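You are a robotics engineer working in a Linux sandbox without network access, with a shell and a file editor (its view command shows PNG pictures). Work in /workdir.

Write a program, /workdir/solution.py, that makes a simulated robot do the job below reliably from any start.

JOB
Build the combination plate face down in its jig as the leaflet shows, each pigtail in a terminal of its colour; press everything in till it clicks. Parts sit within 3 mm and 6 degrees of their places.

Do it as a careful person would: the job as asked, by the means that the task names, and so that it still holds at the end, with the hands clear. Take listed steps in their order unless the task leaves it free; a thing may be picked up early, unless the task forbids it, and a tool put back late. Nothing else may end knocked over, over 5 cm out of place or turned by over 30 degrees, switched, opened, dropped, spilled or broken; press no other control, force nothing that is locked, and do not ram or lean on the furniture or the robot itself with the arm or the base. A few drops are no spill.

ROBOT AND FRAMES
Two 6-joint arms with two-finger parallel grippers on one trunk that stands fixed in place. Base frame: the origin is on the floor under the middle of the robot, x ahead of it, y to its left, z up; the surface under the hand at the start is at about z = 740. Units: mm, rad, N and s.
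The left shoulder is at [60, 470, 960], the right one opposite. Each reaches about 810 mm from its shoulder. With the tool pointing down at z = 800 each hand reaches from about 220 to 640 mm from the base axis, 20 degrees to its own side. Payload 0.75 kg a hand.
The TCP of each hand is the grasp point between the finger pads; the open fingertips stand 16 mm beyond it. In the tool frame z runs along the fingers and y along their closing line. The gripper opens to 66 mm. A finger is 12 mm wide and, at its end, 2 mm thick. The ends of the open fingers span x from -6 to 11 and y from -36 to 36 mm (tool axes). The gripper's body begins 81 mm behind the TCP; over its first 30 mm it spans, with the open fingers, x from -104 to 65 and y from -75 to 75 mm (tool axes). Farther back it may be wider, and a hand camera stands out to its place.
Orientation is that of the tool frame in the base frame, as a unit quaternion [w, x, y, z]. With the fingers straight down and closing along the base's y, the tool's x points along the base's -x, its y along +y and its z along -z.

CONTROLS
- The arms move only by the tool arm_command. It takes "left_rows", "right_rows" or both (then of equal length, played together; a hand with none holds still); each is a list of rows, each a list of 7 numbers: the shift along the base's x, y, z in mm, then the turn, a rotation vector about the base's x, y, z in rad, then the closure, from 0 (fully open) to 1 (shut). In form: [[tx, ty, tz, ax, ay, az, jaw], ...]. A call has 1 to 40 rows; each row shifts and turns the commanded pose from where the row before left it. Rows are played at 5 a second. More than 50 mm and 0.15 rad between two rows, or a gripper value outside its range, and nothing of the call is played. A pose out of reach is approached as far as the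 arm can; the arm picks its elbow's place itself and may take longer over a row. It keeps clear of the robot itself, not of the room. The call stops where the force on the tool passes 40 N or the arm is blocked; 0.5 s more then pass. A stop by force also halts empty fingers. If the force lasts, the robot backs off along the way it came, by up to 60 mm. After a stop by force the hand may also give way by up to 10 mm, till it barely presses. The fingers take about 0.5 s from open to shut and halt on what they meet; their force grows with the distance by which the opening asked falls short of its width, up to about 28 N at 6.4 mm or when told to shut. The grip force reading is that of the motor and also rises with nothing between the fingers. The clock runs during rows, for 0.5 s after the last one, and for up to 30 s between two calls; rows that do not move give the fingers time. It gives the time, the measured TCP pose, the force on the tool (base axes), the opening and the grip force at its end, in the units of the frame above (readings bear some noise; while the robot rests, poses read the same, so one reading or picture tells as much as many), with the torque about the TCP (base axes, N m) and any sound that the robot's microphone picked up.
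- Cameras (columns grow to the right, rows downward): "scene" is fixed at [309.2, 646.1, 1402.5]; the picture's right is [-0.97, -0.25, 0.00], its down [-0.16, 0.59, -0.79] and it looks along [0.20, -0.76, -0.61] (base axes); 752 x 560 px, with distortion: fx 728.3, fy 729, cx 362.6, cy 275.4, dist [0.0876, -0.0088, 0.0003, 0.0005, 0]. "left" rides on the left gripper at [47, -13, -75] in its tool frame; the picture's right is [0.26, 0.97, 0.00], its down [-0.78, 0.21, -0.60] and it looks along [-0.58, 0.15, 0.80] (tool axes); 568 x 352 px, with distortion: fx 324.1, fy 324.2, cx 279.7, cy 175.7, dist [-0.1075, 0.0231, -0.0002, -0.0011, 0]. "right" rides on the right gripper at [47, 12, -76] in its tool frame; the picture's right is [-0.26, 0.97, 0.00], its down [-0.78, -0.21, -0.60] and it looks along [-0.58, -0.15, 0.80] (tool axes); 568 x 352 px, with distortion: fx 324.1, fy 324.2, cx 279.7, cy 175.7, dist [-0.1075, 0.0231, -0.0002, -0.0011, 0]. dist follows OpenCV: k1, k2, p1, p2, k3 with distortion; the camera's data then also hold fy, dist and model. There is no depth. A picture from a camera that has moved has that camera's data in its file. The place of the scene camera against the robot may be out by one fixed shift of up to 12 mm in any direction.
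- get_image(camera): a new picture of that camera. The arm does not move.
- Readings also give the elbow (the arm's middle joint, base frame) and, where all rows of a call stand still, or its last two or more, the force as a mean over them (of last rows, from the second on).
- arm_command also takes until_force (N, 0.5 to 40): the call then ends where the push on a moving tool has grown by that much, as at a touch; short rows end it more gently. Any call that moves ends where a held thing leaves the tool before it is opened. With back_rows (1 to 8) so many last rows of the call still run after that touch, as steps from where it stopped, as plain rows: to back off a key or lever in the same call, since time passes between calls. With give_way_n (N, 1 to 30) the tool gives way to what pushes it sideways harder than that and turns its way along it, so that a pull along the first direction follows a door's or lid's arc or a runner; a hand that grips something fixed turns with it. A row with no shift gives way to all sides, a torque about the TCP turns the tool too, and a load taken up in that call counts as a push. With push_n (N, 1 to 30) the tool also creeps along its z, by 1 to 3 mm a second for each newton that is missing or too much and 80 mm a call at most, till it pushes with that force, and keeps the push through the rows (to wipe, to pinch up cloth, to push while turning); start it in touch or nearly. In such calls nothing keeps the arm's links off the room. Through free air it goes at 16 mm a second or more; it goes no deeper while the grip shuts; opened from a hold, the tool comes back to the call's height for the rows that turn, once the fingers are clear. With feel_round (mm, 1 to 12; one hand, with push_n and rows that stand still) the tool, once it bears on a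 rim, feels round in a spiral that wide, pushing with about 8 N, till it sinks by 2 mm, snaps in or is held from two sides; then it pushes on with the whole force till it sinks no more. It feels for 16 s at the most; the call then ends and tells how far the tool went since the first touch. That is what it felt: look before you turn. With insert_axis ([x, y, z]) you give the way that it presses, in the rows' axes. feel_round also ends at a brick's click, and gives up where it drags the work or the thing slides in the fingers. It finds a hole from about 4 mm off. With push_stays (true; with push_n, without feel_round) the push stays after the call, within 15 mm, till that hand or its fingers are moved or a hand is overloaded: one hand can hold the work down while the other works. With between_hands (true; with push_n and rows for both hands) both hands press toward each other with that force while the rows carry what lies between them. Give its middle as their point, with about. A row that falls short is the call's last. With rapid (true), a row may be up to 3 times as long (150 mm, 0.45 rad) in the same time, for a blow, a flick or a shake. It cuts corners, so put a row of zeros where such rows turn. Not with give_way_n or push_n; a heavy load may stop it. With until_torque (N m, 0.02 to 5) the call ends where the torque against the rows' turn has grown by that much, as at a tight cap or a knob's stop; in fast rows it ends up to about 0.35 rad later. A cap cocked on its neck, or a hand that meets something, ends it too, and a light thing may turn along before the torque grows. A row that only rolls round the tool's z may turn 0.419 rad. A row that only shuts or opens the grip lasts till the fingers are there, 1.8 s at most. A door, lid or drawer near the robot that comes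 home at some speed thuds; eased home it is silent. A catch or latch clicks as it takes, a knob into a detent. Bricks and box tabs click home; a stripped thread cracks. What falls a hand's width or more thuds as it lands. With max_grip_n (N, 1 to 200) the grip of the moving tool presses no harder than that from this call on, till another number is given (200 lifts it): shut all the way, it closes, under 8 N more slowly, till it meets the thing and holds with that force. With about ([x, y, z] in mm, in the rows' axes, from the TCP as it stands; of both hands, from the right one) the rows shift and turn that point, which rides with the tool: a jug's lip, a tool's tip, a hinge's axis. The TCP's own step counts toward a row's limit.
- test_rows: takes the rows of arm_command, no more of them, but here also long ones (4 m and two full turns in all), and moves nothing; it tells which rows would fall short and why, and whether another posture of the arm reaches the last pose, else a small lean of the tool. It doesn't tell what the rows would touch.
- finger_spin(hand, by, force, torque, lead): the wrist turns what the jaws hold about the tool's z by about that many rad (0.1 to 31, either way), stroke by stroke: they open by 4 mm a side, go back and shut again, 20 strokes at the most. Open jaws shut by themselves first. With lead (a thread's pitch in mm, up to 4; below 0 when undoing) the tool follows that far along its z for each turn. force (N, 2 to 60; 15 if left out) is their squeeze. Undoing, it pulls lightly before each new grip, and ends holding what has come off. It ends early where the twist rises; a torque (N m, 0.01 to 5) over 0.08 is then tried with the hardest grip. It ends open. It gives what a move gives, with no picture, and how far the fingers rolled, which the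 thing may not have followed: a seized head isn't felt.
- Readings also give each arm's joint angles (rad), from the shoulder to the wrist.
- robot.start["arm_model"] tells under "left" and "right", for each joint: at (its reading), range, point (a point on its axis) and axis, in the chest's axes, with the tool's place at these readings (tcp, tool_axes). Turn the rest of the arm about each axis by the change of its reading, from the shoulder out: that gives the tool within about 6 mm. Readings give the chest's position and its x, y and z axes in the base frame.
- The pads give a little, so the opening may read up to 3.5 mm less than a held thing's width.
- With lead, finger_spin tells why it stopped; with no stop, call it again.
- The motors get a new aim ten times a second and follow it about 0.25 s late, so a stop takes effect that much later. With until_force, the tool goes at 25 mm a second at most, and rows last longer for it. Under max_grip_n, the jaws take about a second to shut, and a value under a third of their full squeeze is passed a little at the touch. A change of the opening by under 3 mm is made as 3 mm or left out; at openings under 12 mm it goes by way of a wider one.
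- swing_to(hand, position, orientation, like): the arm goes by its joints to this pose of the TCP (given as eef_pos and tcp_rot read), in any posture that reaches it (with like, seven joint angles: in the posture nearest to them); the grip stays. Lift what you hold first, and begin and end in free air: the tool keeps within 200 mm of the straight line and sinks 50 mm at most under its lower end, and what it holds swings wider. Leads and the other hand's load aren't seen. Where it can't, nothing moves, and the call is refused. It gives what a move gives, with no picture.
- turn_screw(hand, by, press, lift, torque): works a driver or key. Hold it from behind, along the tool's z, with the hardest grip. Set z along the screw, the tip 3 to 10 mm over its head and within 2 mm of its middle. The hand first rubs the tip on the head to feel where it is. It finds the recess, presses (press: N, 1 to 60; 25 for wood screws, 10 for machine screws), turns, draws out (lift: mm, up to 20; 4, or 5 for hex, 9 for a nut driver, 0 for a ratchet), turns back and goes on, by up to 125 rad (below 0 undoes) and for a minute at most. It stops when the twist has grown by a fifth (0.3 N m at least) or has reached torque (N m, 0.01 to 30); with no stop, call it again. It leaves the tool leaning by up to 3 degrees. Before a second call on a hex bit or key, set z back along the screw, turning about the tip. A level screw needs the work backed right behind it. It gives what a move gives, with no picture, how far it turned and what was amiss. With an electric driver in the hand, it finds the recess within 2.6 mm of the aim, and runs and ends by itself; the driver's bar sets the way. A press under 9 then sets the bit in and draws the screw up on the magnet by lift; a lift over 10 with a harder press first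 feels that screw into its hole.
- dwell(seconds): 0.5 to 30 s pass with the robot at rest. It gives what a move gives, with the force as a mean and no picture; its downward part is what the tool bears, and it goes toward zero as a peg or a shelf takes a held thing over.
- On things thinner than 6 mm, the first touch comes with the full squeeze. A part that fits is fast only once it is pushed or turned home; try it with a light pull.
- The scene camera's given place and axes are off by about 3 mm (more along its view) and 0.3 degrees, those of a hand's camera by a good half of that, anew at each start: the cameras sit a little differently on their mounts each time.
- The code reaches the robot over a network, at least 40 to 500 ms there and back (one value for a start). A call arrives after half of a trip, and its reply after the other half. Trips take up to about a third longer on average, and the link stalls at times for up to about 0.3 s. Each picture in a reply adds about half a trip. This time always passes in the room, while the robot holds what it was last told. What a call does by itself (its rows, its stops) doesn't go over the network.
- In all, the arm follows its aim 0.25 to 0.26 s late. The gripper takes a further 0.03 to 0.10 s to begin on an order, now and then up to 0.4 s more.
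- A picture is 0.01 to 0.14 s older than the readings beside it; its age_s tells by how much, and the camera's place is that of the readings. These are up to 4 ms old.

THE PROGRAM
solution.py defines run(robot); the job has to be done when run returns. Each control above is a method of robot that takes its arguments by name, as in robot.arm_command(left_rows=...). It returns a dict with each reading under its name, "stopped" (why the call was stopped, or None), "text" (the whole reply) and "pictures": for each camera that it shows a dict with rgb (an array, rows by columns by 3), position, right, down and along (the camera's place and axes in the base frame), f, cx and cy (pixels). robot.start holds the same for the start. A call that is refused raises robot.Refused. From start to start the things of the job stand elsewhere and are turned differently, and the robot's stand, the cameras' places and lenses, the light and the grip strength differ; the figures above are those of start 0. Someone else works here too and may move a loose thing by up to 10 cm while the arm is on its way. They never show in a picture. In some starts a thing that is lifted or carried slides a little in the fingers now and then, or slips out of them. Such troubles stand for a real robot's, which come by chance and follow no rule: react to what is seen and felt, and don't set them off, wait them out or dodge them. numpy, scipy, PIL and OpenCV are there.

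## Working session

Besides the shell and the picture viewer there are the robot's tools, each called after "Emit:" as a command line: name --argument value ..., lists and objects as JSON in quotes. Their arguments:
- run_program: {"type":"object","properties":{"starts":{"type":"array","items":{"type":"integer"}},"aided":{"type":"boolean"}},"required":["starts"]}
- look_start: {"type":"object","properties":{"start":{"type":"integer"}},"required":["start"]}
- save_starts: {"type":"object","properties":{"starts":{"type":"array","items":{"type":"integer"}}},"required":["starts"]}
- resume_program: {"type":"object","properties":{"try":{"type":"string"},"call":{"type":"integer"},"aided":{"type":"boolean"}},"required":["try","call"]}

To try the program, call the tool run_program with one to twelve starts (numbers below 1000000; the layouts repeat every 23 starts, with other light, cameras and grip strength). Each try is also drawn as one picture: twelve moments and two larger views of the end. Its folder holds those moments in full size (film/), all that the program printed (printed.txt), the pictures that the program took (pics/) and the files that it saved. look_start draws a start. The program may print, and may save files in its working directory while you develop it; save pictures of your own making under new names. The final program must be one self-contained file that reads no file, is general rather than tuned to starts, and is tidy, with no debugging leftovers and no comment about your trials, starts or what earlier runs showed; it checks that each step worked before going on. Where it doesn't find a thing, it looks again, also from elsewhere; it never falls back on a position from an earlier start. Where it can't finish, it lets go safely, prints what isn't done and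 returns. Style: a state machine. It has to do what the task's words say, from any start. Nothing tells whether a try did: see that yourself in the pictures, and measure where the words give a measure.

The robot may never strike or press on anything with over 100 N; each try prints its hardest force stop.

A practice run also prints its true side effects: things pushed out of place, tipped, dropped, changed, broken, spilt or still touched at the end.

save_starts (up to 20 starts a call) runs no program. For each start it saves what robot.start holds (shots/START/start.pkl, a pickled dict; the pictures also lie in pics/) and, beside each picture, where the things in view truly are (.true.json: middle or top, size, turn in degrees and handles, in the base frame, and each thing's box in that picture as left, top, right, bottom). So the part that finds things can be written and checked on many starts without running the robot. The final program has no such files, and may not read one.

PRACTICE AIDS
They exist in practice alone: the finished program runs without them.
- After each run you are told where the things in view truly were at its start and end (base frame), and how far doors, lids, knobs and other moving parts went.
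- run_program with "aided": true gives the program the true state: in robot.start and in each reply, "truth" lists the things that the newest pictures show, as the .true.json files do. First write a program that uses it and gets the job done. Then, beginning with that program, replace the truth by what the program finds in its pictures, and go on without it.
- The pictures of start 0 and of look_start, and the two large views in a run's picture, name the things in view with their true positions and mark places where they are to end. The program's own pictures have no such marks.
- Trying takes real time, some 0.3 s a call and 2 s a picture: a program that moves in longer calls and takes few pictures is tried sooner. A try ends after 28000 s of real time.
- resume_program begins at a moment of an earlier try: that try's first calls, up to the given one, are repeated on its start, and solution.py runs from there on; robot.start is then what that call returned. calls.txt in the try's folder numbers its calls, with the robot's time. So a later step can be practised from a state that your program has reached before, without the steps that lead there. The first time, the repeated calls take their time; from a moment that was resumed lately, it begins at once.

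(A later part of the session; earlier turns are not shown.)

View /workdir/v/crops.png

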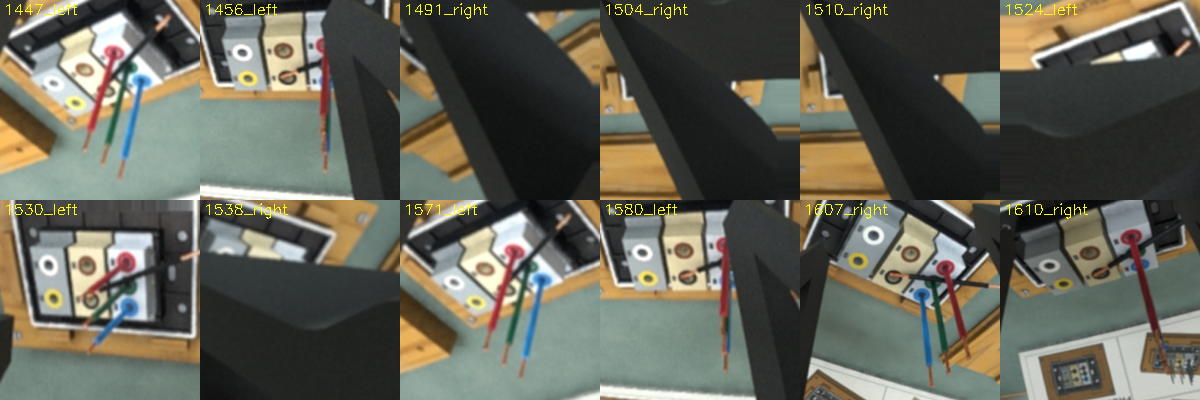

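```bash
cd /workdir && ls && wc -l src/* solution.py && diff -r src src_065 | head -220
```

```text
N
__pycache__
a.png
a.py
a.txt
a123.py
an1.py
an10.py
an2.py
an3.py
an4.py
an5.py
an6.py
an7.py
an8.py
an9.py
b.txt
base.py
build.sh
c1.py
cache_062_start123.pkl
cache_068_start139.pkl
cache_068_start141.pkl
cal.pkl
crops.py
d.txt
d1.py
d2.py
dev.py
dev2.py
dry.py
e1.py
e10.py
e11.py
e12.py
e13.py
e2.py
e20.py
e21.py
e3.py
e4.py
e5.py
e6.py
e7.py
e8.py
e9.py
ed.py
endsheet.py
exp.py
f1.py
f2.py
feas.py
feas2.py
final.py
final_051.py
final_059.py
final_065.py
geo.py
h1.py
h2.py
h3.py
j1.py
j2.py
j3.py
j4.py
jig_items.pkl
jig_p.pkl
k1.py
k10.py
k11.py
k12.py
k13.py
k14.py
k2.py
k3.py
k4.py
k5.py
k6.py
k7.py
k8.py
k9.py
last.sh
lay.py
m1.py
m2.py
mem.sh
mem.txt
models_dev.py
o.png
o1.txt
o2.txt
off.py
off2.py
out.sh
p1.py
p2.py
p3.py
pics
q.py
r1.py
r2.py
r3.py
res.py
runs
s1.py
s2.py
s3.py
s4.py
s5.py
s6.py
sa.pkl
sb.pkl
seg.sh
seq.py
sheet.py
shots
sm.sh
solution.py
src
src_038
src_047
src_049
src_050
src_051
src_059
src_065
st.py
start0
state123.pkl
t1.py
t2.py
t3.py
tr.sh
v
ws.sh
   212 src/10_geometry.py
   122 src/20_arm.py
   209 src/30_vision.py
    67 src/32_colours.py
   172 src/35_shapes.py
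   274 src/40_motion.py
   165 src/50_plan.py
   240 src/55_find.py
   119 src/57_wire.py
   365 src/60_bench.py
   321 src/70_hands.py
   322 src/80_job.py
  2531 solution.py
  5119 total
diff -r src/10_geometry.py src_065/10_geometry.py
8d7
< import copy
diff -r src/55_find.py src_065/55_find.py
90,109c90,91
< def leaning_poses(T):
<     """Ways in which a module may have tipped sideways out of a slot at T."""
<     centre = pose(MODULE.centre)
<     return [T @ centre @ pose([0, -10 * math.sin(lean), 10], Rotation.from_euler('x', lean).as_matrix())
<             @ inverse(centre) for lean in np.array([-90, -65, -45, -25, 25, 45, 65, 90]) * DEG]
< 
< 
< def uncluttered(views, ground):
<     """Copies of views, without the pixels in which the other things on the table show."""
<     clutter = Terrain(ground * ((ground > TABLE_Z) & (ground != TRAY_FLOOR)), [])
<     views = [copy.copy(view) for view in views]
<     for view in views:
<         uv = np.stack(np.meshgrid(*(np.arange(2, size, 4) for size in view.size)), -1)
<         clear = np.all([clutter.gap(view.on_level(uv, TABLE_Z + height), 0) > 0 for height in (0, 15, 30, 44)], 0)
<         view.free = view.free * cv2.resize(clear.reshape(uv.shape[:2]).astype(np.uint8), view.size.tolist())
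<     return views
< 
< 
< def shares(views, kind, T):
<     """How much of a part's patch has its colour, how much of the border has too, and the share of stray edges."""
---
> def stands_out(views, shape, T):
>     """How well a shape fills a patch that is neither table nor wood, less the share of unexplained edges there."""
112,113c94,95
<         inside, lines = view.silhouette(kind.shape.bulk, T), np.zeros_like(view.free)
<         columns, rows = np.rint(Edges(view, kind.shape, T).project(T)[0]).astype(int).T
---
>         inside, lines = view.silhouette(shape.bulk, T), np.zeros_like(view.free)
>         columns, rows = np.rint(Edges(view, shape, T).project(T)[0]).astype(int).T
117,119c99,101
<         table, wood, _, pale = np.moveaxis(surfaces(view) > 0, -1, 0)
<         light, own = view.tones()[..., 0], ~(table | wood) if kind is FRAME else pale
<         shaded = table & (light < np.median(np.append(light[around * view.free > 0], 0)) - 0.2)
---
>         light = view.tones()[..., 0]
>         shaded = light < np.median(np.append(light[around * view.free > 0], 0)) - 0.2
>         foreign = surfaces(view)[..., [TABLE, WOOD]].sum(-1) == 0
122,123c104,105
<                  for share, mask in ((own | shaded, inside), (own, around), (edgy, plain))]
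<     return sums[:, 0] / np.maximum(sums[:, 1], 1)
---
>                  for share, mask in ((foreign | shaded, inside), (foreign, around), (edgy, plain))]
>     return sums[:, 0] / np.maximum(sums[:, 1], 1) @ [1, -1, -1]
141,144c123
<         guesses = lying_poses(kind, T)
<         if 8 < raised < 60:
<             guesses += lying_poses(kind, shifted(T, raised * UP))
<             guesses += leaning_poses(pose([*T[:2, 3], JIG_TOP])) if kind is MODULE else []
---
>         guesses = lying_poses(kind, T) + (lying_poses(kind, shifted(T, raised * UP)) if 8 < raised < 40 else [])
147,148c126
<             merit = 2 * fit.support + shares(near, kind, fit.T) @ [1, -1, -1]
<             found.append((merit * min(fit.count / 250, 1), fit.T))
---
>             found.append((2 * fit.support * min(fit.count / 250, 1) + stands_out(near, kind.shape, fit.T), fit.T))
diff -r src/60_bench.py src_065/60_bench.py
229d228
<             guesses += leaning_poses(part.seat) if part.kind is MODULE else []
270,271c269
<             hollow = part.kind is MODULE and shares(views, MODULE, fit.T)[0] < 0.4
<             if fit.support > enough[searched] and (part.kind is WIRE or fit.count > 150) and not hollow:
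---
>             if fit.support > enough[searched] and (part.kind is WIRE or fit.count > 150):
309,310c307,308
<     def spot(self, part, views, anywhere=False):
<         """Poses in which a lost part may lie, best first: where the table used to be free, or anywhere."""
---
>     def spot(self, part, views):
>         """Poses in which a lost part may lie, best first. A place that used to be empty is the more likely."""
313c311
<             if other.kind in (WIRE, MODULE) or other.seat is None:
---
>             if other.kind is WIRE or other.seat is None:
315c313
<             elif other.kind is PLATE and part.kind is not FRAME:
---
>             elif other.kind is PLATE and part.kind is WIRE:
325,327c323,326
<         found = spot_parts(views if anywhere else uncluttered(views, self.ground), part.kind, self.things(part))
<         return best_first([(merit * 0.85 ** times(T, part.tried, 15), T) for merit, T in found
<                            if not times(T, alike, 15)], 1.3 if anywhere else 1.15)
---
>         found = [(merit, T) for merit, T in spot_parts(views, part.kind, self.things(part)) if not times(T, alike, 15)]
>         terrain = self.terrain(part)
>         found = [(merit + 0.2 * (terrain.gap(apply(T, part.kind.centre), 0) > 0), T) for merit, T in found]
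>         return best_first([(merit * 0.85 ** times(T, part.tried, 15), T) for merit, T in found])
339c338
<             poses = self.spot(part, views) or (places is CLOSE_SWEEP[0] and self.spot(part, views, anywhere=True))
---
>             poses = self.spot(part, views)
diff -r src/80_job.py src_065/80_job.py
11,12c11,12
< TRIES = 10
< MOST_STEPS = 80
---
> TRIES = 6
> MOST_STEPS = 60
204,209c204
<         aim = seat @ pose(0.2 * Y_AXIS)
<         if self.insert(arm, aim, LIGHT_PRESS, PAST_RIM) >= PAST_RIM:
<             # The click was the frame's, and the socket may still stand on the rim.
<             self.tick_off(frame, frame.T)
<             self.back_out(arm, aim)
<             self.insert(arm, aim, LIGHT_PRESS, PAST_RIM)
---
>         self.insert(arm, seat @ pose(0.2 * Y_AXIS), LIGHT_PRESS, PAST_RIM)
```

```bash
cd /workdir && cat src/80_job.py
```

```text
# ---------------------------------------------------------------------------
# The job, as a state machine. Each state does one step, checks it and names the next state.
# ---------------------------------------------------------------------------

FIRM_PRESS = (6, 10, 14, 18, 22, 26, 30, 34, 38, 42)
LIGHT_PRESS = (4, 8, 11, 13)
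WIRE_PRESS = (4, 7, 10, 13, 15, 17, 19, 21)
WIRE_SIDE_STEPS = (0.0, 0.0, 2.0, -2.0, 0.0, 0.0)
TRIES = 10
MOST_STEPS = 80


def sits(part, seat, height, turn=3.0, aside=2.2):
    """Whether a part lies within so many mm above and beside its seat, and within so many degrees of it."""
    T, centre = part.T, pose(part.kind.centre)
    if part.kind is WIRE:
        T = T @ pose(rotation=rot_z(-heading((inverse(seat) @ T)[:3, 0])))
    miss = difference(T @ centre, seat @ centre)
    note('  sits', part.name, twist(T @ centre, seat @ centre))
    return np.linalg.norm(miss[:2]) < aside and miss[2] < height and np.linalg.norm(miss[3:]) < turn * DEG


class Job(Hands):
    """The steps of the leaflet."""

    def __init__(self, robot):
        super().__init__(robot)
        self.setbacks = (Trouble, robot.Refused, ValueError)
        self.frame_turns = [np.eye(4), HALF_TURN]
        self.sweeps = itertools.cycle([QUICK_SWEEP, CLOSE_SWEEP])

    def run(self, state='look_round'):
        """Go from state to state; a state that fails is tried again, but not for ever."""
        troubles = Counter()
        for _ in range(MOST_STEPS):
            checkpoint(self, state)
            print('Step:', state.replace('_', ' '))
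            try:
                state = getattr(self, state)()
            except self.setbacks as trouble:
                print('Trouble:', trouble)
                troubles[state, len(self.undone())] += 1
                self.recover()
            if not state or max(troubles.values(), default=0) >= TRIES:
                break
        self.withdraw()
        print('Not done: ' + ', '.join(self.undone() + ['the last check']) if state else 'The plate is built.')

    def undone(self):
        """The names of the parts that have not clicked in yet."""
        names = ['plate', 'frame', *SLOTS, *(f'{colour} pigtail' for colour in WIRE_TONES)]
        return [name for name in names if not (self.named(name) and self.named(name).clicked)]

    def withdraw(self):
        for arm in self.arms:
            try:
                self.park(arm)
            except self.setbacks as trouble:
                print('Trouble:', trouble)

    def recover(self):
        """Leave a part that is in its seat there, put down one that is still held, and take the hands up."""
        for arm in self.arms:
            try:
                if arm.load:
                    self.check_hold(arm)
                    part = arm.load[0]
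                    if part.seat is None or part.T[2, 3] - part.seat[2, 3] > LEAD[part.kind] - 5:
                        arm.relax()
                        arm.rise(LIFT, 4)
                        self.put_away(arm)
            except self.setbacks as trouble:
                print('Trouble:', trouble)
            if arm.load:
                self.put_down_here(arm)
            elif arm not in self.parked:
                arm.rise(LIFT)

    def named(self, name):
        return next((part for part in self.parts if part.name == name), None)

    def aligned(self, T):
        """Of the two poses that look alike for the plate or the frame, the one that is turned like the jig."""
        return T if T[:3, 0] @ self.jig[:3, 0] > 0 else T @ HALF_TURN

    def slot(self, name):
        """The seat of a module in the frame, as the frame was last seen."""
        return self.aligned(levelled(self.named('frame').T, JIG_TOP + PLATE_FLOOR)) @ pose(SLOTS[name] * Y_AXIS)

    def terminal(self, name, colour):
        """The seat of a pigtail in a module, as the module was last seen."""
        module = levelled(self.named(name).T, JIG_TOP + PLATE_FLOOR)
        return module @ pose([TERMINALS[name][colour], 0, MODULE_HEIGHT - TERMINAL_DEPTH])

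    def locate_build(self):
        """Look at the plate in the jig, and from it place all that has clicked into it; False if it isn't there."""
        plate = self.named('plate')
        before = levelled(plate.T, JIG_TOP)
        if not (self.find(plate) and any(sits(plate, self.jig @ turn, 3.0) for turn in (np.eye(4), HALF_TURN))):
            plate.T = before
            return False
        plate.T = plate.seat = nudged(before, 0.6 * difference(levelled(plate.T, JIG_TOP), before))
        for part in self.parts:
            if part.clicked and part is not plate:
                part.T = part.seat = plate.T @ inverse(before) @ part.T
        return True

    def frame_seats(self, turns):
        return [levelled(self.named('plate').T, JIG_TOP + PLATE_FLOOR) @ turn for turn in turns]

    def frame_turn(self):
        """How the frame is turned in the plate."""
        return np.eye(4) if self.named('plate').T[:3, 0] @ self.named('frame').T[:3, 0] > 0 else HALF_TURN

    def take_frame(self, goal):
        """Close the fingers across the middle of the frame, so that it can go to the goal; return the arm."""
        frame = self.named('frame')
        headroom = [(part.shape, shifted(part.T, LIFT * UP)) for part in frame.riders if part.kind is WIRE]
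        terrain = Terrain(self.ground, self.things(frame, *frame.riders) + headroom)
        move = plan_move(self.arms, CENTRE_GRIPS, [(frame.T, 0.0)], [(goal, 0.0)], [], terrain, True)
        if not move:
            raise Trouble('no hand can take the frame by its middle')
        self.take(frame, move)
        return move.arm

    def tick_off(self, part, seat):
        """Record that a part has clicked into its seat, and that the click is accounted for."""
        part.clicked, part.T, part.seat = True, seat, seat
        self.heard.clear()

    def set_aside(self, part):
        move = self.fetch(part, self.stops(part, part.kind.rests[:1]), False)
        self.set_down(move.arm, move.target)

    def ready_module(self, name):
        """The module of this name, just seen standing upright. Modules are stood up and read till it is found."""
        for _ in range(10):
            loose = [part for part in self.of_kind(MODULE) if not part.clicked]
            part = min(loose, key=lambda part: (part.name != name, part.name != 'module', part.T[2, 2] < 0.9,
                                                part.centre[0]))
            self.locate(part)
            if part.name == name:
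                return part
            if part.name == 'module':
                self.set_aside(part)
        raise Trouble(f'the {name} was not told from the other modules')

    def press_module(self, part, seat):
        """Press a module home. One that stands in its slot stays there, unless that has failed twice."""
        if sits(part, seat, 13 if part.presses % 3 < 2 else WEDGED, 6, 3):
            part.T = part.seat = shifted(seat, (part.T[2, 3] - seat[2, 3]) * UP)
            move = self.plan(part, [(seat, 0.0)], True)
            self.take(part, move)
            self.press(move.arm, seat, FIRM_PRESS)
        else:
            move = self.fetch(part, [(seat, 0.0)])
            self.insert(move.arm, seat, FIRM_PRESS)
        if move.arm.in_step and not self.snapped():
            self.press(move.arm, seat, FIRM_PRESS[2:])
        part.presses += 1
        self.let_go(move.arm)
        if not self.snapped():
            raise Trouble(f'the {part.name} did not click')

    def look_round(self):
        self.survey(*next(self.sweeps))
        return 'lay_plate'

    def lay_plate(self):
        plate, seats = self.named('plate'), [self.jig, self.jig @ HALF_TURN]
        for part in self.parts:
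            in_jig = (np.abs(apply(inverse(self.jig) @ part.T, part.kind.points)[:, :2]) < (46, 66)).all(1).any()
            if in_jig and part is not plate:
                self.locate(part)
                self.set_aside(part)
        self.locate(plate)
        if not any(sits(plate, seat, 2.2) for seat in seats):
            move = self.fetch(plate, [(seat, 0.0) for seat in seats])
            self.lay(move.arm, move.target)
            self.locate(plate)
            if not sits(plate, move.target, 2.2):
                raise Trouble('the plate does not lie flat in the jig')
        return 'lay_frame'

    def lay_frame(self):
        frame, seats = self.named('frame'), self.frame_seats(self.frame_turns)
        self.locate(frame)
        if not any(sits(frame, seat, 4.5, 2.5) for seat in seats):
            move = self.fetch(frame, [(seat, 0.0) for seat in seats])
            self.lay(move.arm, move.target)
            self.locate(frame)
            if not sits(frame, move.target, 4.5, 2.5):
                raise Trouble('the frame does not lie flat in the plate')
        return 'try_frame'

    def try_frame(self):
        """The frame looks the same both ways round, but holds the socket at one end only: feel for its catch."""
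        socket, frame = self.ready_module('socket'), self.named('frame')
        self.locate(frame)
        seat = self.slot('socket')
        arm = self.fetch(socket, [(seat, 0.0)]).arm
        aim = seat @ pose(0.2 * Y_AXIS)
        if self.insert(arm, aim, LIGHT_PRESS, PAST_RIM) >= PAST_RIM:
            # The click was the frame's, and the socket may still stand on the rim.
            self.tick_off(frame, frame.T)
            self.back_out(arm, aim)
            self.insert(arm, aim, LIGHT_PRESS, PAST_RIM)
        frame.clicked |= self.snapped()
        self.let_go(arm)
        self.locate(socket)
        if not sits(socket, seat, 16, 12, 4):
            raise Trouble('the socket did not stay in its slot')
        return 'turn_frame' if sits(socket, seat, 3, 12, 4) else 'click_frame'

    def turn_frame(self):
        for part in self.of_kind(MODULE):
            if part.seat is not None:
                self.locate(part)
                self.set_aside(part)
        self.frame_turns = [self.frame_turn() @ HALF_TURN]
        return 'lay_frame'

    def click_frame(self):
        plate, frame = self.named('plate'), self.named('frame')
        if not (frame.clicked or self.snapped()):
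            self.locate(frame)
            arm = self.take_frame(frame.T)
            self.press(arm, frame.T, FIRM_PRESS)
            self.let_go(arm)
            if not self.snapped():
                raise Trouble('the frame did not click')
        self.tick_off(plate, levelled(plate.T, JIG_TOP))
        self.tick_off(frame, self.aligned(shifted(plate.T, PLATE_FLOOR * UP)))
        return 'fit_module'

    def fit_module(self):
        name = next((name for name in SLOTS if name in self.undone()), None)
        if not name:
            return 'read_pigtails' if self.named('pigtail') else 'fit_pigtail'
        part = self.ready_module(name)
        if not self.locate_build():
            return 'put_back'
        seat = self.slot(name)
        if not (self.snapped() and sits(part, seat, 2.5, 6, 3)):
            self.press_module(part, seat)
        self.tick_off(part, seat)
        return 'fit_module'

    def read_pigtails(self):
        found = {}
        for _ in range(3):
            if len(found) < len(WIRE_TONES):
                found = self.read_block()
        if not found:
            raise Trouble('no pigtails were seen in the block')
        spare = [part.T for part in self.of_kind(WIRE)
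                 if all(np.linalg.norm(part.T[:3, 3] - T[:3, 3]) > 10 for T in found.values())]
        self.parts = [part for part in self.parts if part.kind is not WIRE]
        self.parts += [Part(f'{colour} pigtail', WIRE, found[colour] if colour in found else spare.pop())
                       for colour in WIRE_TONES]
        return 'fit_pigtail'

    def fit_pigtail(self):
        due = [(name, colour) for name in SLOTS for colour in TERMINALS[name] if f'{colour} pigtail' in self.undone()]
        if not due:
            return 'check'
        if not self.locate_build():
            return 'put_back'
        name, colour = due[0]
        part, seat = self.named(f'{colour} pigtail'), self.terminal(name, colour)
        for _ in range(2 if part.presses else 1):
            self.locate(part)
            if part.presses and sits(part, seat, 3):
                self.tick_off(part, seat)
                return 'fit_pigtail'
        arm = self.fetch(part, spun(seat)).arm
        for side_step in WIRE_SIDE_STEPS:
            self.present(arm, self.handiest(arm, spun(seat)))
            aim = shifted(seat, side_step * arm.tool()[:3, 1])
            self.enter(arm, aim, 4)
            self.press(arm, aim, WIRE_PRESS)
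            if self.snapped():
                break
            self.back_out(arm, seat)
        else:
            raise Trouble(f'the {part.name} did not click')
        self.let_go(arm)
        part.presses += 1
        self.tick_off(part, seat)
        return 'fit_pigtail'

    def put_back(self):
        """The work has left its place: take it by the frame and lay it in the jig again."""
        frame, seat = self.named('frame'), shifted(self.jig, PLATE_FLOOR * UP)
        frame.clicked = False
        frame.riders = [part for part in self.parts if part is not frame and (part.clicked or part.seat is not None)]
        self.locate(frame)
        frame.T = self.aligned(frame.T)
        if not sits(frame, seat, 2.5, 1.5):
            arm = self.take_frame(seat)
            arm.rise(LIFT, 4)
            self.lay(arm, seat)
            self.locate(frame)
            if not sits(frame, seat, 3.5, 2.5):
                raise Trouble('the work does not lie flat in the jig')
        self.tick_off(frame, seat)
        frame.riders = []
        return 'fit_module'

    def check(self):
        """Look once more at the finished work; a pigtail that is missing or leans loosely is fitted again."""
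        if not self.locate_build():
            return 'put_back'
        pigtails = self.of_kind(WIRE)
        views = self.views_of(np.mean([part.centre for part in pigtails], 0), 190, 4, slope=40 * DEG)
        for part in pigtails:
            fit = fit_wire(views, part.colour, part.seat, spread(1, 1), self.around(part))
            note('  check', part.name, '%.2f n%d' % (fit.support, fit.count), twist(fit.T, part.seat))
            part.clicked = fit.support > 0.12 and tilt_of(fit.T) < 3 * DEG
        return None if all(part.clicked for part in pigtails) else 'fit_pigtail'
```

```bash
cd /workdir && cat src/60_bench.py
```

```text
# ---------------------------------------------------------------------------
# What is known of the table, and looking at it.
# ---------------------------------------------------------------------------

# Ways to look over the whole table: the places to look at, and from how far.
QUICK_SWEEP = ([(x, y) for y in (320, 160, 0, -180, -360) for x in (350, 600)], 380)
CLOSE_SWEEP = ([(x, y) for y in (400, 240, 80, -90, -270, -440) for x in (280, 470, 650)], 285)

# The share of a part's edges that must show: at a first look, and at a place that a search has led to.
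ENOUGH_SUPPORT = {PLATE: (0.45, 0.4), FRAME: (0.36, 0.32), MODULE: (0.45, 0.37), WIRE: (0.5, 0.3)}


def spun(T, step=10):
    """A pigtail's pose turned all round its axis, as pairs of a pose and a cost."""
    return [(T @ pose(rotation=rot_z(a * DEG)), 0.0) for a in range(0, 360, step)]


def either_end(T):
    """All the poses that a pigtail may be taken to have, as pairs of a pose and a cost."""
    if tilt_of(T) < 15 * DEG:
        return spun(T)
    return spun(wire_pose(T[:3, 3], T[:3, 2])) + spun(wire_pose(apply(T, WIRE_LENGTH * UP), -T[:3, 2]))


class Trouble(Exception):
    """A step didn't work out."""


class Part:
    """A part of the job.

    T is where it was last seen, seat where it belongs once that is settled, and tried lists the places
    that searches for it have led to since it was last held. Its riders are the parts that move with it.
    """

    def __init__(self, name, kind, T):
        self.name, self.kind, self._T = name, kind, T
        self.seat = None
        self.clicked = False
        self.presses = 0
        self.tried, self.riders = [], []

    @property
    def T(self):
        return self._T

    @T.setter
    def T(self, T):
        for rider in self.riders:
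            rider.T = T @ inverse(self._T) @ rider.T
        self._T = T

    @property
    def centre(self):
        return apply(self.T, self.kind.centre)

    @property
    def shape(self):
        return NAMED_MODULES.get(self.name, self.kind.shape)

    @property
    def colour(self):
        return self.name.split()[0]


class Bench:
    """The table with what stands on it, and both arms."""

    def __init__(self, robot):
        self.robot = robot
        self.heard = []
        self.arms = [Arm(robot, side, self.heard) for side in ('right', 'left')]
        self.ground = unseen_ground()
        self.jig = self.block = None
        self.parts = []
        self.parked = set()

    def other(self, arm):
        return self.arms[arm is self.arms[0]]

    def of_kind(self, kind):
        return [part for part in self.parts if part.kind is kind]

    def things(self, *without):
        things = [(JIG, self.jig), (BLOCK, self.block)]
        things += [(part.shape, part.T) for part in self.parts if part not in without]
        return [(shape, T) for shape, T in things if T is not None]

    def around(self, part):
        return nearby(self.things(part), part.centre)

    def terrain(self, *without):
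        return Terrain(self.ground, self.things(*without))

    def park(self, arm):
        if arm not in self.parked:
            self.travel(arm, pose(arm.chain.shoulder + [270, 40 * arm.chain.sign, 40], DOWN), alone=False)
            self.parked.add(arm)

    def travel(self, arm, goal, alone=True):
        """Bring a hand, with the part that it may hold, to a pose in free air."""
        if alone:
            self.park(self.other(arm))
        self.parked.discard(arm)
        part, held = arm.load or (None, None)
        arm.base, terrain = arm.footing, self.terrain(part, *part.riders) if part else self.terrain()
        for _ in range(3):
            way = route(arm, goal, terrain, arm.opening, part and apply(held, part.kind.points))
            if arm.follow(way[:-1]):
                arm.swing(way[-1])
                return
            if part:
                self.check_hold(arm)
            arm.rise(10)
        raise Trouble(f'the {arm.side} arm was stopped on its way: {arm.reply["stopped"]}')

    def check_hold(self, arm):
        part, held = arm.load
        part.T = arm.tool() @ held
        if not arm.grip.holds(arm.opening):
            arm.load = part.seat = None
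            raise Trouble(f'the {part.name} slipped out of the fingers')

    def view_of(self, target, distance, earlier=(), arms=None, slope=60 * DEG, novelty=0.0, dislike=None, fits=None):
        """Take a picture of a point, from another side than the earlier ones.

        dislike gives an extra cost for lines of sight; fits tells where a hand may go while the other one stays.
        """
        terrain, choices = self.terrain(), []
        for arm, farther in itertools.product(arms or self.arms, (0, 50, 110, 190)):
            tools = viewpoints(arm, target, distance + farther)
            sight, q = tools[:, :3, :3] @ arm.mount[:3, 2], arm.joints(tools)
            cost = 0.5 * posture_cost(arm, tools) + 4 * (np.arcsin(-sight[:, 2]) - slope) ** 2 + farther / 35
            cost += 0.15 * np.abs(q - arm.q).sum(1) + 0.3 * (arm in self.parked)
            if dislike:
                cost += dislike(unit(target - (tools @ arm.mount)[:, :3, 3]))
            for view in earlier:
                cost += 4 * np.exp(8 * (sight @ unit(target - view.T[:3, 3]) - 1))
                cost += novelty * np.exp(-np.square((q - view.q) / 0.8).sum(1))
            choices += [(cost[k], arm, tools[k]) for k in np.nonzero(np.isfinite(cost))[0]]
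        for _, arm, tool in sorted(choices, key=lambda choice: choice[0]):
            if terrain.opening_gap(tool, 0, 2) > 20 and (not fits or fits(tool)):
                self.travel(arm, tool, alone=not fits)
                if arm.opening < FULL_OPENING - 3:
                    arm.open_to(FULL_OPENING)
                return arm.look()
        raise Trouble('there is no place to look from')

    def posts(self, without):
        """Where the pigtails stand that may get in the way of seeing another one."""
        return [part.centre for part in self.of_kind(WIRE) if part is not without]

    def views_of(self, target, distance, count, **options):
        views = []
        for _ in range(count):
            views.append(self.view_of(target, distance, views, **options))
        return views

    def sweep(self, places, distance):
        return [self.view_of(np.r_[place, TABLE_Z], distance) for place in places]

    def calibrate_on(self, guess):
        """Calibrate both arms on a jig that is thought to be there; return the calibration and its views, or None."""
        calibration, views = Calibration(self.arms, guess), []
        for arm in self.arms:
            own = []
            while calibration.count(arm) < 7 and len(own) - calibration.count(arm) < 4:
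                own.append(self.view_of(calibration.jig[:3, 3], 190 if own else 240, own, [arm], novelty=8))
                calibration.add(own[-1], jig_in(own[-1], calibration.jig))
            if calibration.count(arm) < 5:
                return None
            views += own
        return calibration, views

    def calibrate(self):
        views = [View(picture) for picture in self.robot.start['pictures'].values()]
        for _ in range(2):
            for guess in spot_jig(views)[:2]:
                result = self.calibrate_on(guess)
                if result:
                    return result
            views = self.sweep(*QUICK_SWEEP)
        raise Trouble('the jig was not found')

    def survey(self, places, distance):
        """Calibrate the arms, find the things of the job and map the rest."""
        self.ground, self.jig, self.block, self.parts = unseen_ground(), None, None, []
        calibration, views = self.calibrate()
        for place in places:
            views += self.sweep([place], distance)
            calibration.add(views[-1], jig_in(views[-1], calibration.jig))
        for view in views:
            view.T = view.arm.tool(view.q) @ view.arm.mount
            keep('survey', view, J=calibration.jig)
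        note('jig', calibration.jig[:3, 3], [(calibration.count(arm), (arm.offsets / DEG).round(1)) for arm in self.arms])
        self.jig, self.block = calibration.jig, spot_block(views)
        for name, kind, count in (('frame', FRAME, 1), ('plate', PLATE, 1), ('module', MODULE, 3)):
            poses = best_first(spot_parts(views, kind, self.things()))[:count]
            if len(poses) < count:
                raise Trouble(f'a {name} was not found')
            self.parts += [Part(name, kind, T) for T in poses]
            for view, T in itertools.product(views, poses):
                view.cover(kind.shape.bulk, T)
        self.parts += [Part('pigtail', WIRE, T) for T in hole_poses(self.block)]
        for view, (shape, T) in itertools.product(views, self.things()):
            view.cover(shape.bulk, T)
        self.ground = ground_map(views)

    def fit(self, part, views, guesses, prior, reach):
        """The best fit of a part near these guesses."""
        if part.kind is not WIRE:
            return search_shape(views, part.shape, guesses, prior, reach, self.around(part))[0]
        for view, other in itertools.product(views, self.of_kind(WIRE)):
            if other is not part:
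                view.cover(WIRE.shape.bulk, other.T, 2)
        return fit_wire(views, part.colour, guesses[0], prior, self.around(part))

    def fit_resting(self, part, views):
        """The fit of a part that nothing holds. Unless the views show clearly that it is tilted, it lies level."""
        if part.clicked:
            return self.fit(part, views, [part.T], spread(2, 0.4), 8)
        if part.kind is WIRE:
            return self.fit_resting_wire(part, views)
        guesses = variations(part.T, [0], 5)
        if part.seat is not None:
            guesses += [shifted(T, height * UP) for T in variations(part.seat, [0], 5) for height in (0, 7, 14)]
            guesses += leaning_poses(part.seat) if part.kind is MODULE else []
        else:
            place = pose([*part.centre[:2], apply(part.T, part.kind.points)[:, 2].min()])
            guesses += lying_poses(part.kind, place @ pose(rotation=rot_z(heading(part.T[:3, 0]))))
        free = self.fit(part, views, guesses, spread(4, 5), 8)
        level = self.fit(part, views, [straightened(free.T, part.kind.centre)], spread(4, 0.1, yaw=5), 4)
        note('    free %.2f tilt %.1f, level %.2f' % (free.support, np.arccos(np.abs(free.T[2, :3]).max()) / DEG, level.support), level=2)
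        return free if free.support > level.support + 0.06 else level

    def fit_resting_wire(self, part, views):
        """The fit of a loose pigtail. Unless it stands in a hole, it has to show as a whole and to lie on something."""
        fit, terrain = self.fit(part, views, [part.T], spread(2.5, 3), 8), self.terrain(part)
        foot, axis = fit.T[:3, 3], fit.T[:3, 2]
        if tilt_of(fit.T) < 25 * DEG and terrain.gap(foot, 0) < -4:
            return fit
        merit = wire_merit(views, part.colour, foot[None], axis[None])[0]
        if abs(axis[2]) < 0.07:
            fit.T = wire_pose(foot + axis * UP * WIRE_LENGTH / 2, unit(axis * [1, 1, 0]))
        gaps = terrain.gap(apply(fit.T, np.outer(STATIONS, UP)), 0) - WIRE_RADIUS
        drop = gaps[gaps > -5].min(initial=np.inf)
        if drop < 5:
            fit.T = shifted(fit.T, -drop * UP)
        fit.support = min(fit.support, 1.3 * merit / max(fit.count, 1)) * (drop < 15)
        return fit

    def locate(self, part):
        if not self.find(part):
            raise Trouble(f'the {part.name} was not seen well')

    def find(self, part):
        """Look closely at a part, and search for it if it is loose and not where it was; True once it is seen."""
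        def dislike(sights):
            return 2 * crowding(sights, part.centre, self.posts(part))

        options = dict(slope=45 * DEG, dislike=dislike) if part.kind is WIRE else {}
        for searched in (False, True, True):
            views = self.views_of(part.centre, 170, 2 + searched, **options)
            fit = self.fit_resting(part, views)
            for view in views: keep('locate ' + part.name, view, P=fit.T)
            note('  locate', part.name, '%.2f n%d' % (fit.support, fit.count), apply(fit.T, part.kind.centre).round(1), 'moved', twist(fit.T, part.T))
            enough = (0.62, 0.52) if part.clicked else ENOUGH_SUPPORT[part.kind]
            hollow = part.kind is MODULE and shares(views, MODULE, fit.T)[0] < 0.4
            if fit.support > enough[searched] and (part.kind is WIRE or fit.count > 150) and not hollow:
                part.T = fit.T
                if part.kind is MODULE and not part.clicked:
                    self.identify(part, views)
                return True
            if not part.clicked:
                self.search(part)
        return False

    def identify(self, part, views):
        """Name a module by its terminals. One that doesn't stand upright has no name."""
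        reading = None
        if tilt_of(part.T) < 15 * DEG:
            for view in views: keep('upright', view, P=part.T)
            reading = read_module(views, part.T) or read_module(self.views_of(part.centre, 150, 3), part.T)
        part.name, part.T = reading or ('module', part.T)
        for other in self.of_kind(MODULE):
            if other is not part and other.name == part.name:
                (part if other.clicked else other).name = 'module'

    def read_block(self):
        """Find the block again and the pigtails that stand in it; return their colours."""
        for _ in range(2):
            views = self.views_of(self.block[:3, 3] + 25 * UP, 220, 3, slope=45 * DEG)
            for view in views: keep('block', view, P=self.block)
            fit = search_shape(views, BLOCK, [self.block], spread(3, 0.2, 0.5, 3), 6)[0]
            note('  block %.2f' % fit.support, twist(fit.T, self.block))
            if fit.support > 0.45:
                break
            self.block = spot_block(self.sweep(*QUICK_SWEEP))
        else:
            raise Trouble('the block with the pigtails was not found')
        self.block, found = fit.T, read_pigtails(views, fit.T)
        for part in self.of_kind(WIRE):
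            if part.colour in found and not part.clicked:
                part.T = found[part.colour]
        return found

    def spot(self, part, views, anywhere=False):
        """Poses in which a lost part may lie, best first: where the table used to be free, or anywhere."""
        others = [other for other in self.parts if other is not part]
        for view, other in itertools.product(views, others):
            if other.kind in (WIRE, MODULE) or other.seat is None:
                view.cover(other.shape.bulk, other.T, 2)
            elif other.kind is PLATE and part.kind is not FRAME:
                view.cover([solid for solid in other.shape.bulk if solid[:, 2].max() > PLATE_FLOOR], other.T)

        def times(T, places, distance):
            return sum(np.linalg.norm(apply(T, part.kind.centre) - place) < distance for place in places)

        if part.kind is WIRE:
            found, least = spot_wires(views, part.colour, self.things(part)), 26 - 0.6 * len(views)
            return best_first([(merit / (1 + times(T, part.tried, 30)), T) for merit, T in found], least)
        alike = [other.centre for other in others if other.kind is part.kind]
        found = spot_parts(views if anywhere else uncluttered(views, self.ground), part.kind, self.things(part))
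        return best_first([(merit * 0.85 ** times(T, part.tried, 15), T) for merit, T in found
                           if not times(T, alike, 15)], 1.3 if anywhere else 1.15)

    def search(self, part):
        """Find a part that has been moved or dropped: near its last place first, then anywhere."""
        if part.kind is WIRE and part.colour in self.read_block():
            return
        near = [np.clip(part.centre[:2] + step, (300, -450), (640, 400))
                for step in itertools.product((-60, 60), (-70, 70))]
        views = []
        for places, distance in ((near, 300), QUICK_SWEEP, CLOSE_SWEEP):
            views += self.sweep(places, distance)
            for view in views[-len(places):]: keep('search', view, P=part.T)
            poses = self.spot(part, views) or (places is CLOSE_SWEEP[0] and self.spot(part, views, anywhere=True))
            if poses:
                part.T, part.seat = poses[0], None
                part.tried.append(part.centre)
                return
        raise Trouble(f'the {part.name} was not found')

    def stops(self, part, rests):
        """Free places where a part may be set down, as pairs of a pose and a cost."""
        places = []
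        if part.kind is WIRE and tilt_of(part.T) < 25 * DEG:
            others = [other.centre for other in self.parts if other is not part]
            free = [T for T in hole_poses(self.block)
                    if np.linalg.norm(apply(T, WIRE.centre) - others, axis=1).min() > 15]
            places = [place for T in free for place in spun(T, 30)]
        taken = self.terrain(part).height[::CELL, ::CELL] > TABLE_Z
        room = ndimage.distance_transform_edt(~taken) * CELL - part.kind.radius
        cost = np.linalg.norm(GRID - (self.jig[:2, 3] - [150, 0]), axis=-1) / 200 + np.maximum(45 - room, 0) / 20
        cost[(room < 8) | (np.abs(GRID[..., 0] - 410) > 110) | ~WORK_AREA] = np.inf
        cost += 5 * bool(places)
        for _ in range(4):
            i, j = np.unravel_index(np.argmin(cost), cost.shape)
            if np.isfinite(cost[i, j]):
                places += [(U @ rest, cost[i, j]) for rest in rests
                           for U in variations(pose([*GRID[i, j], TABLE_Z]), range(0, 360, 30))]
            cost[np.linalg.norm(GRID - GRID[i, j], axis=-1) < 100] = np.inf
        return places
```

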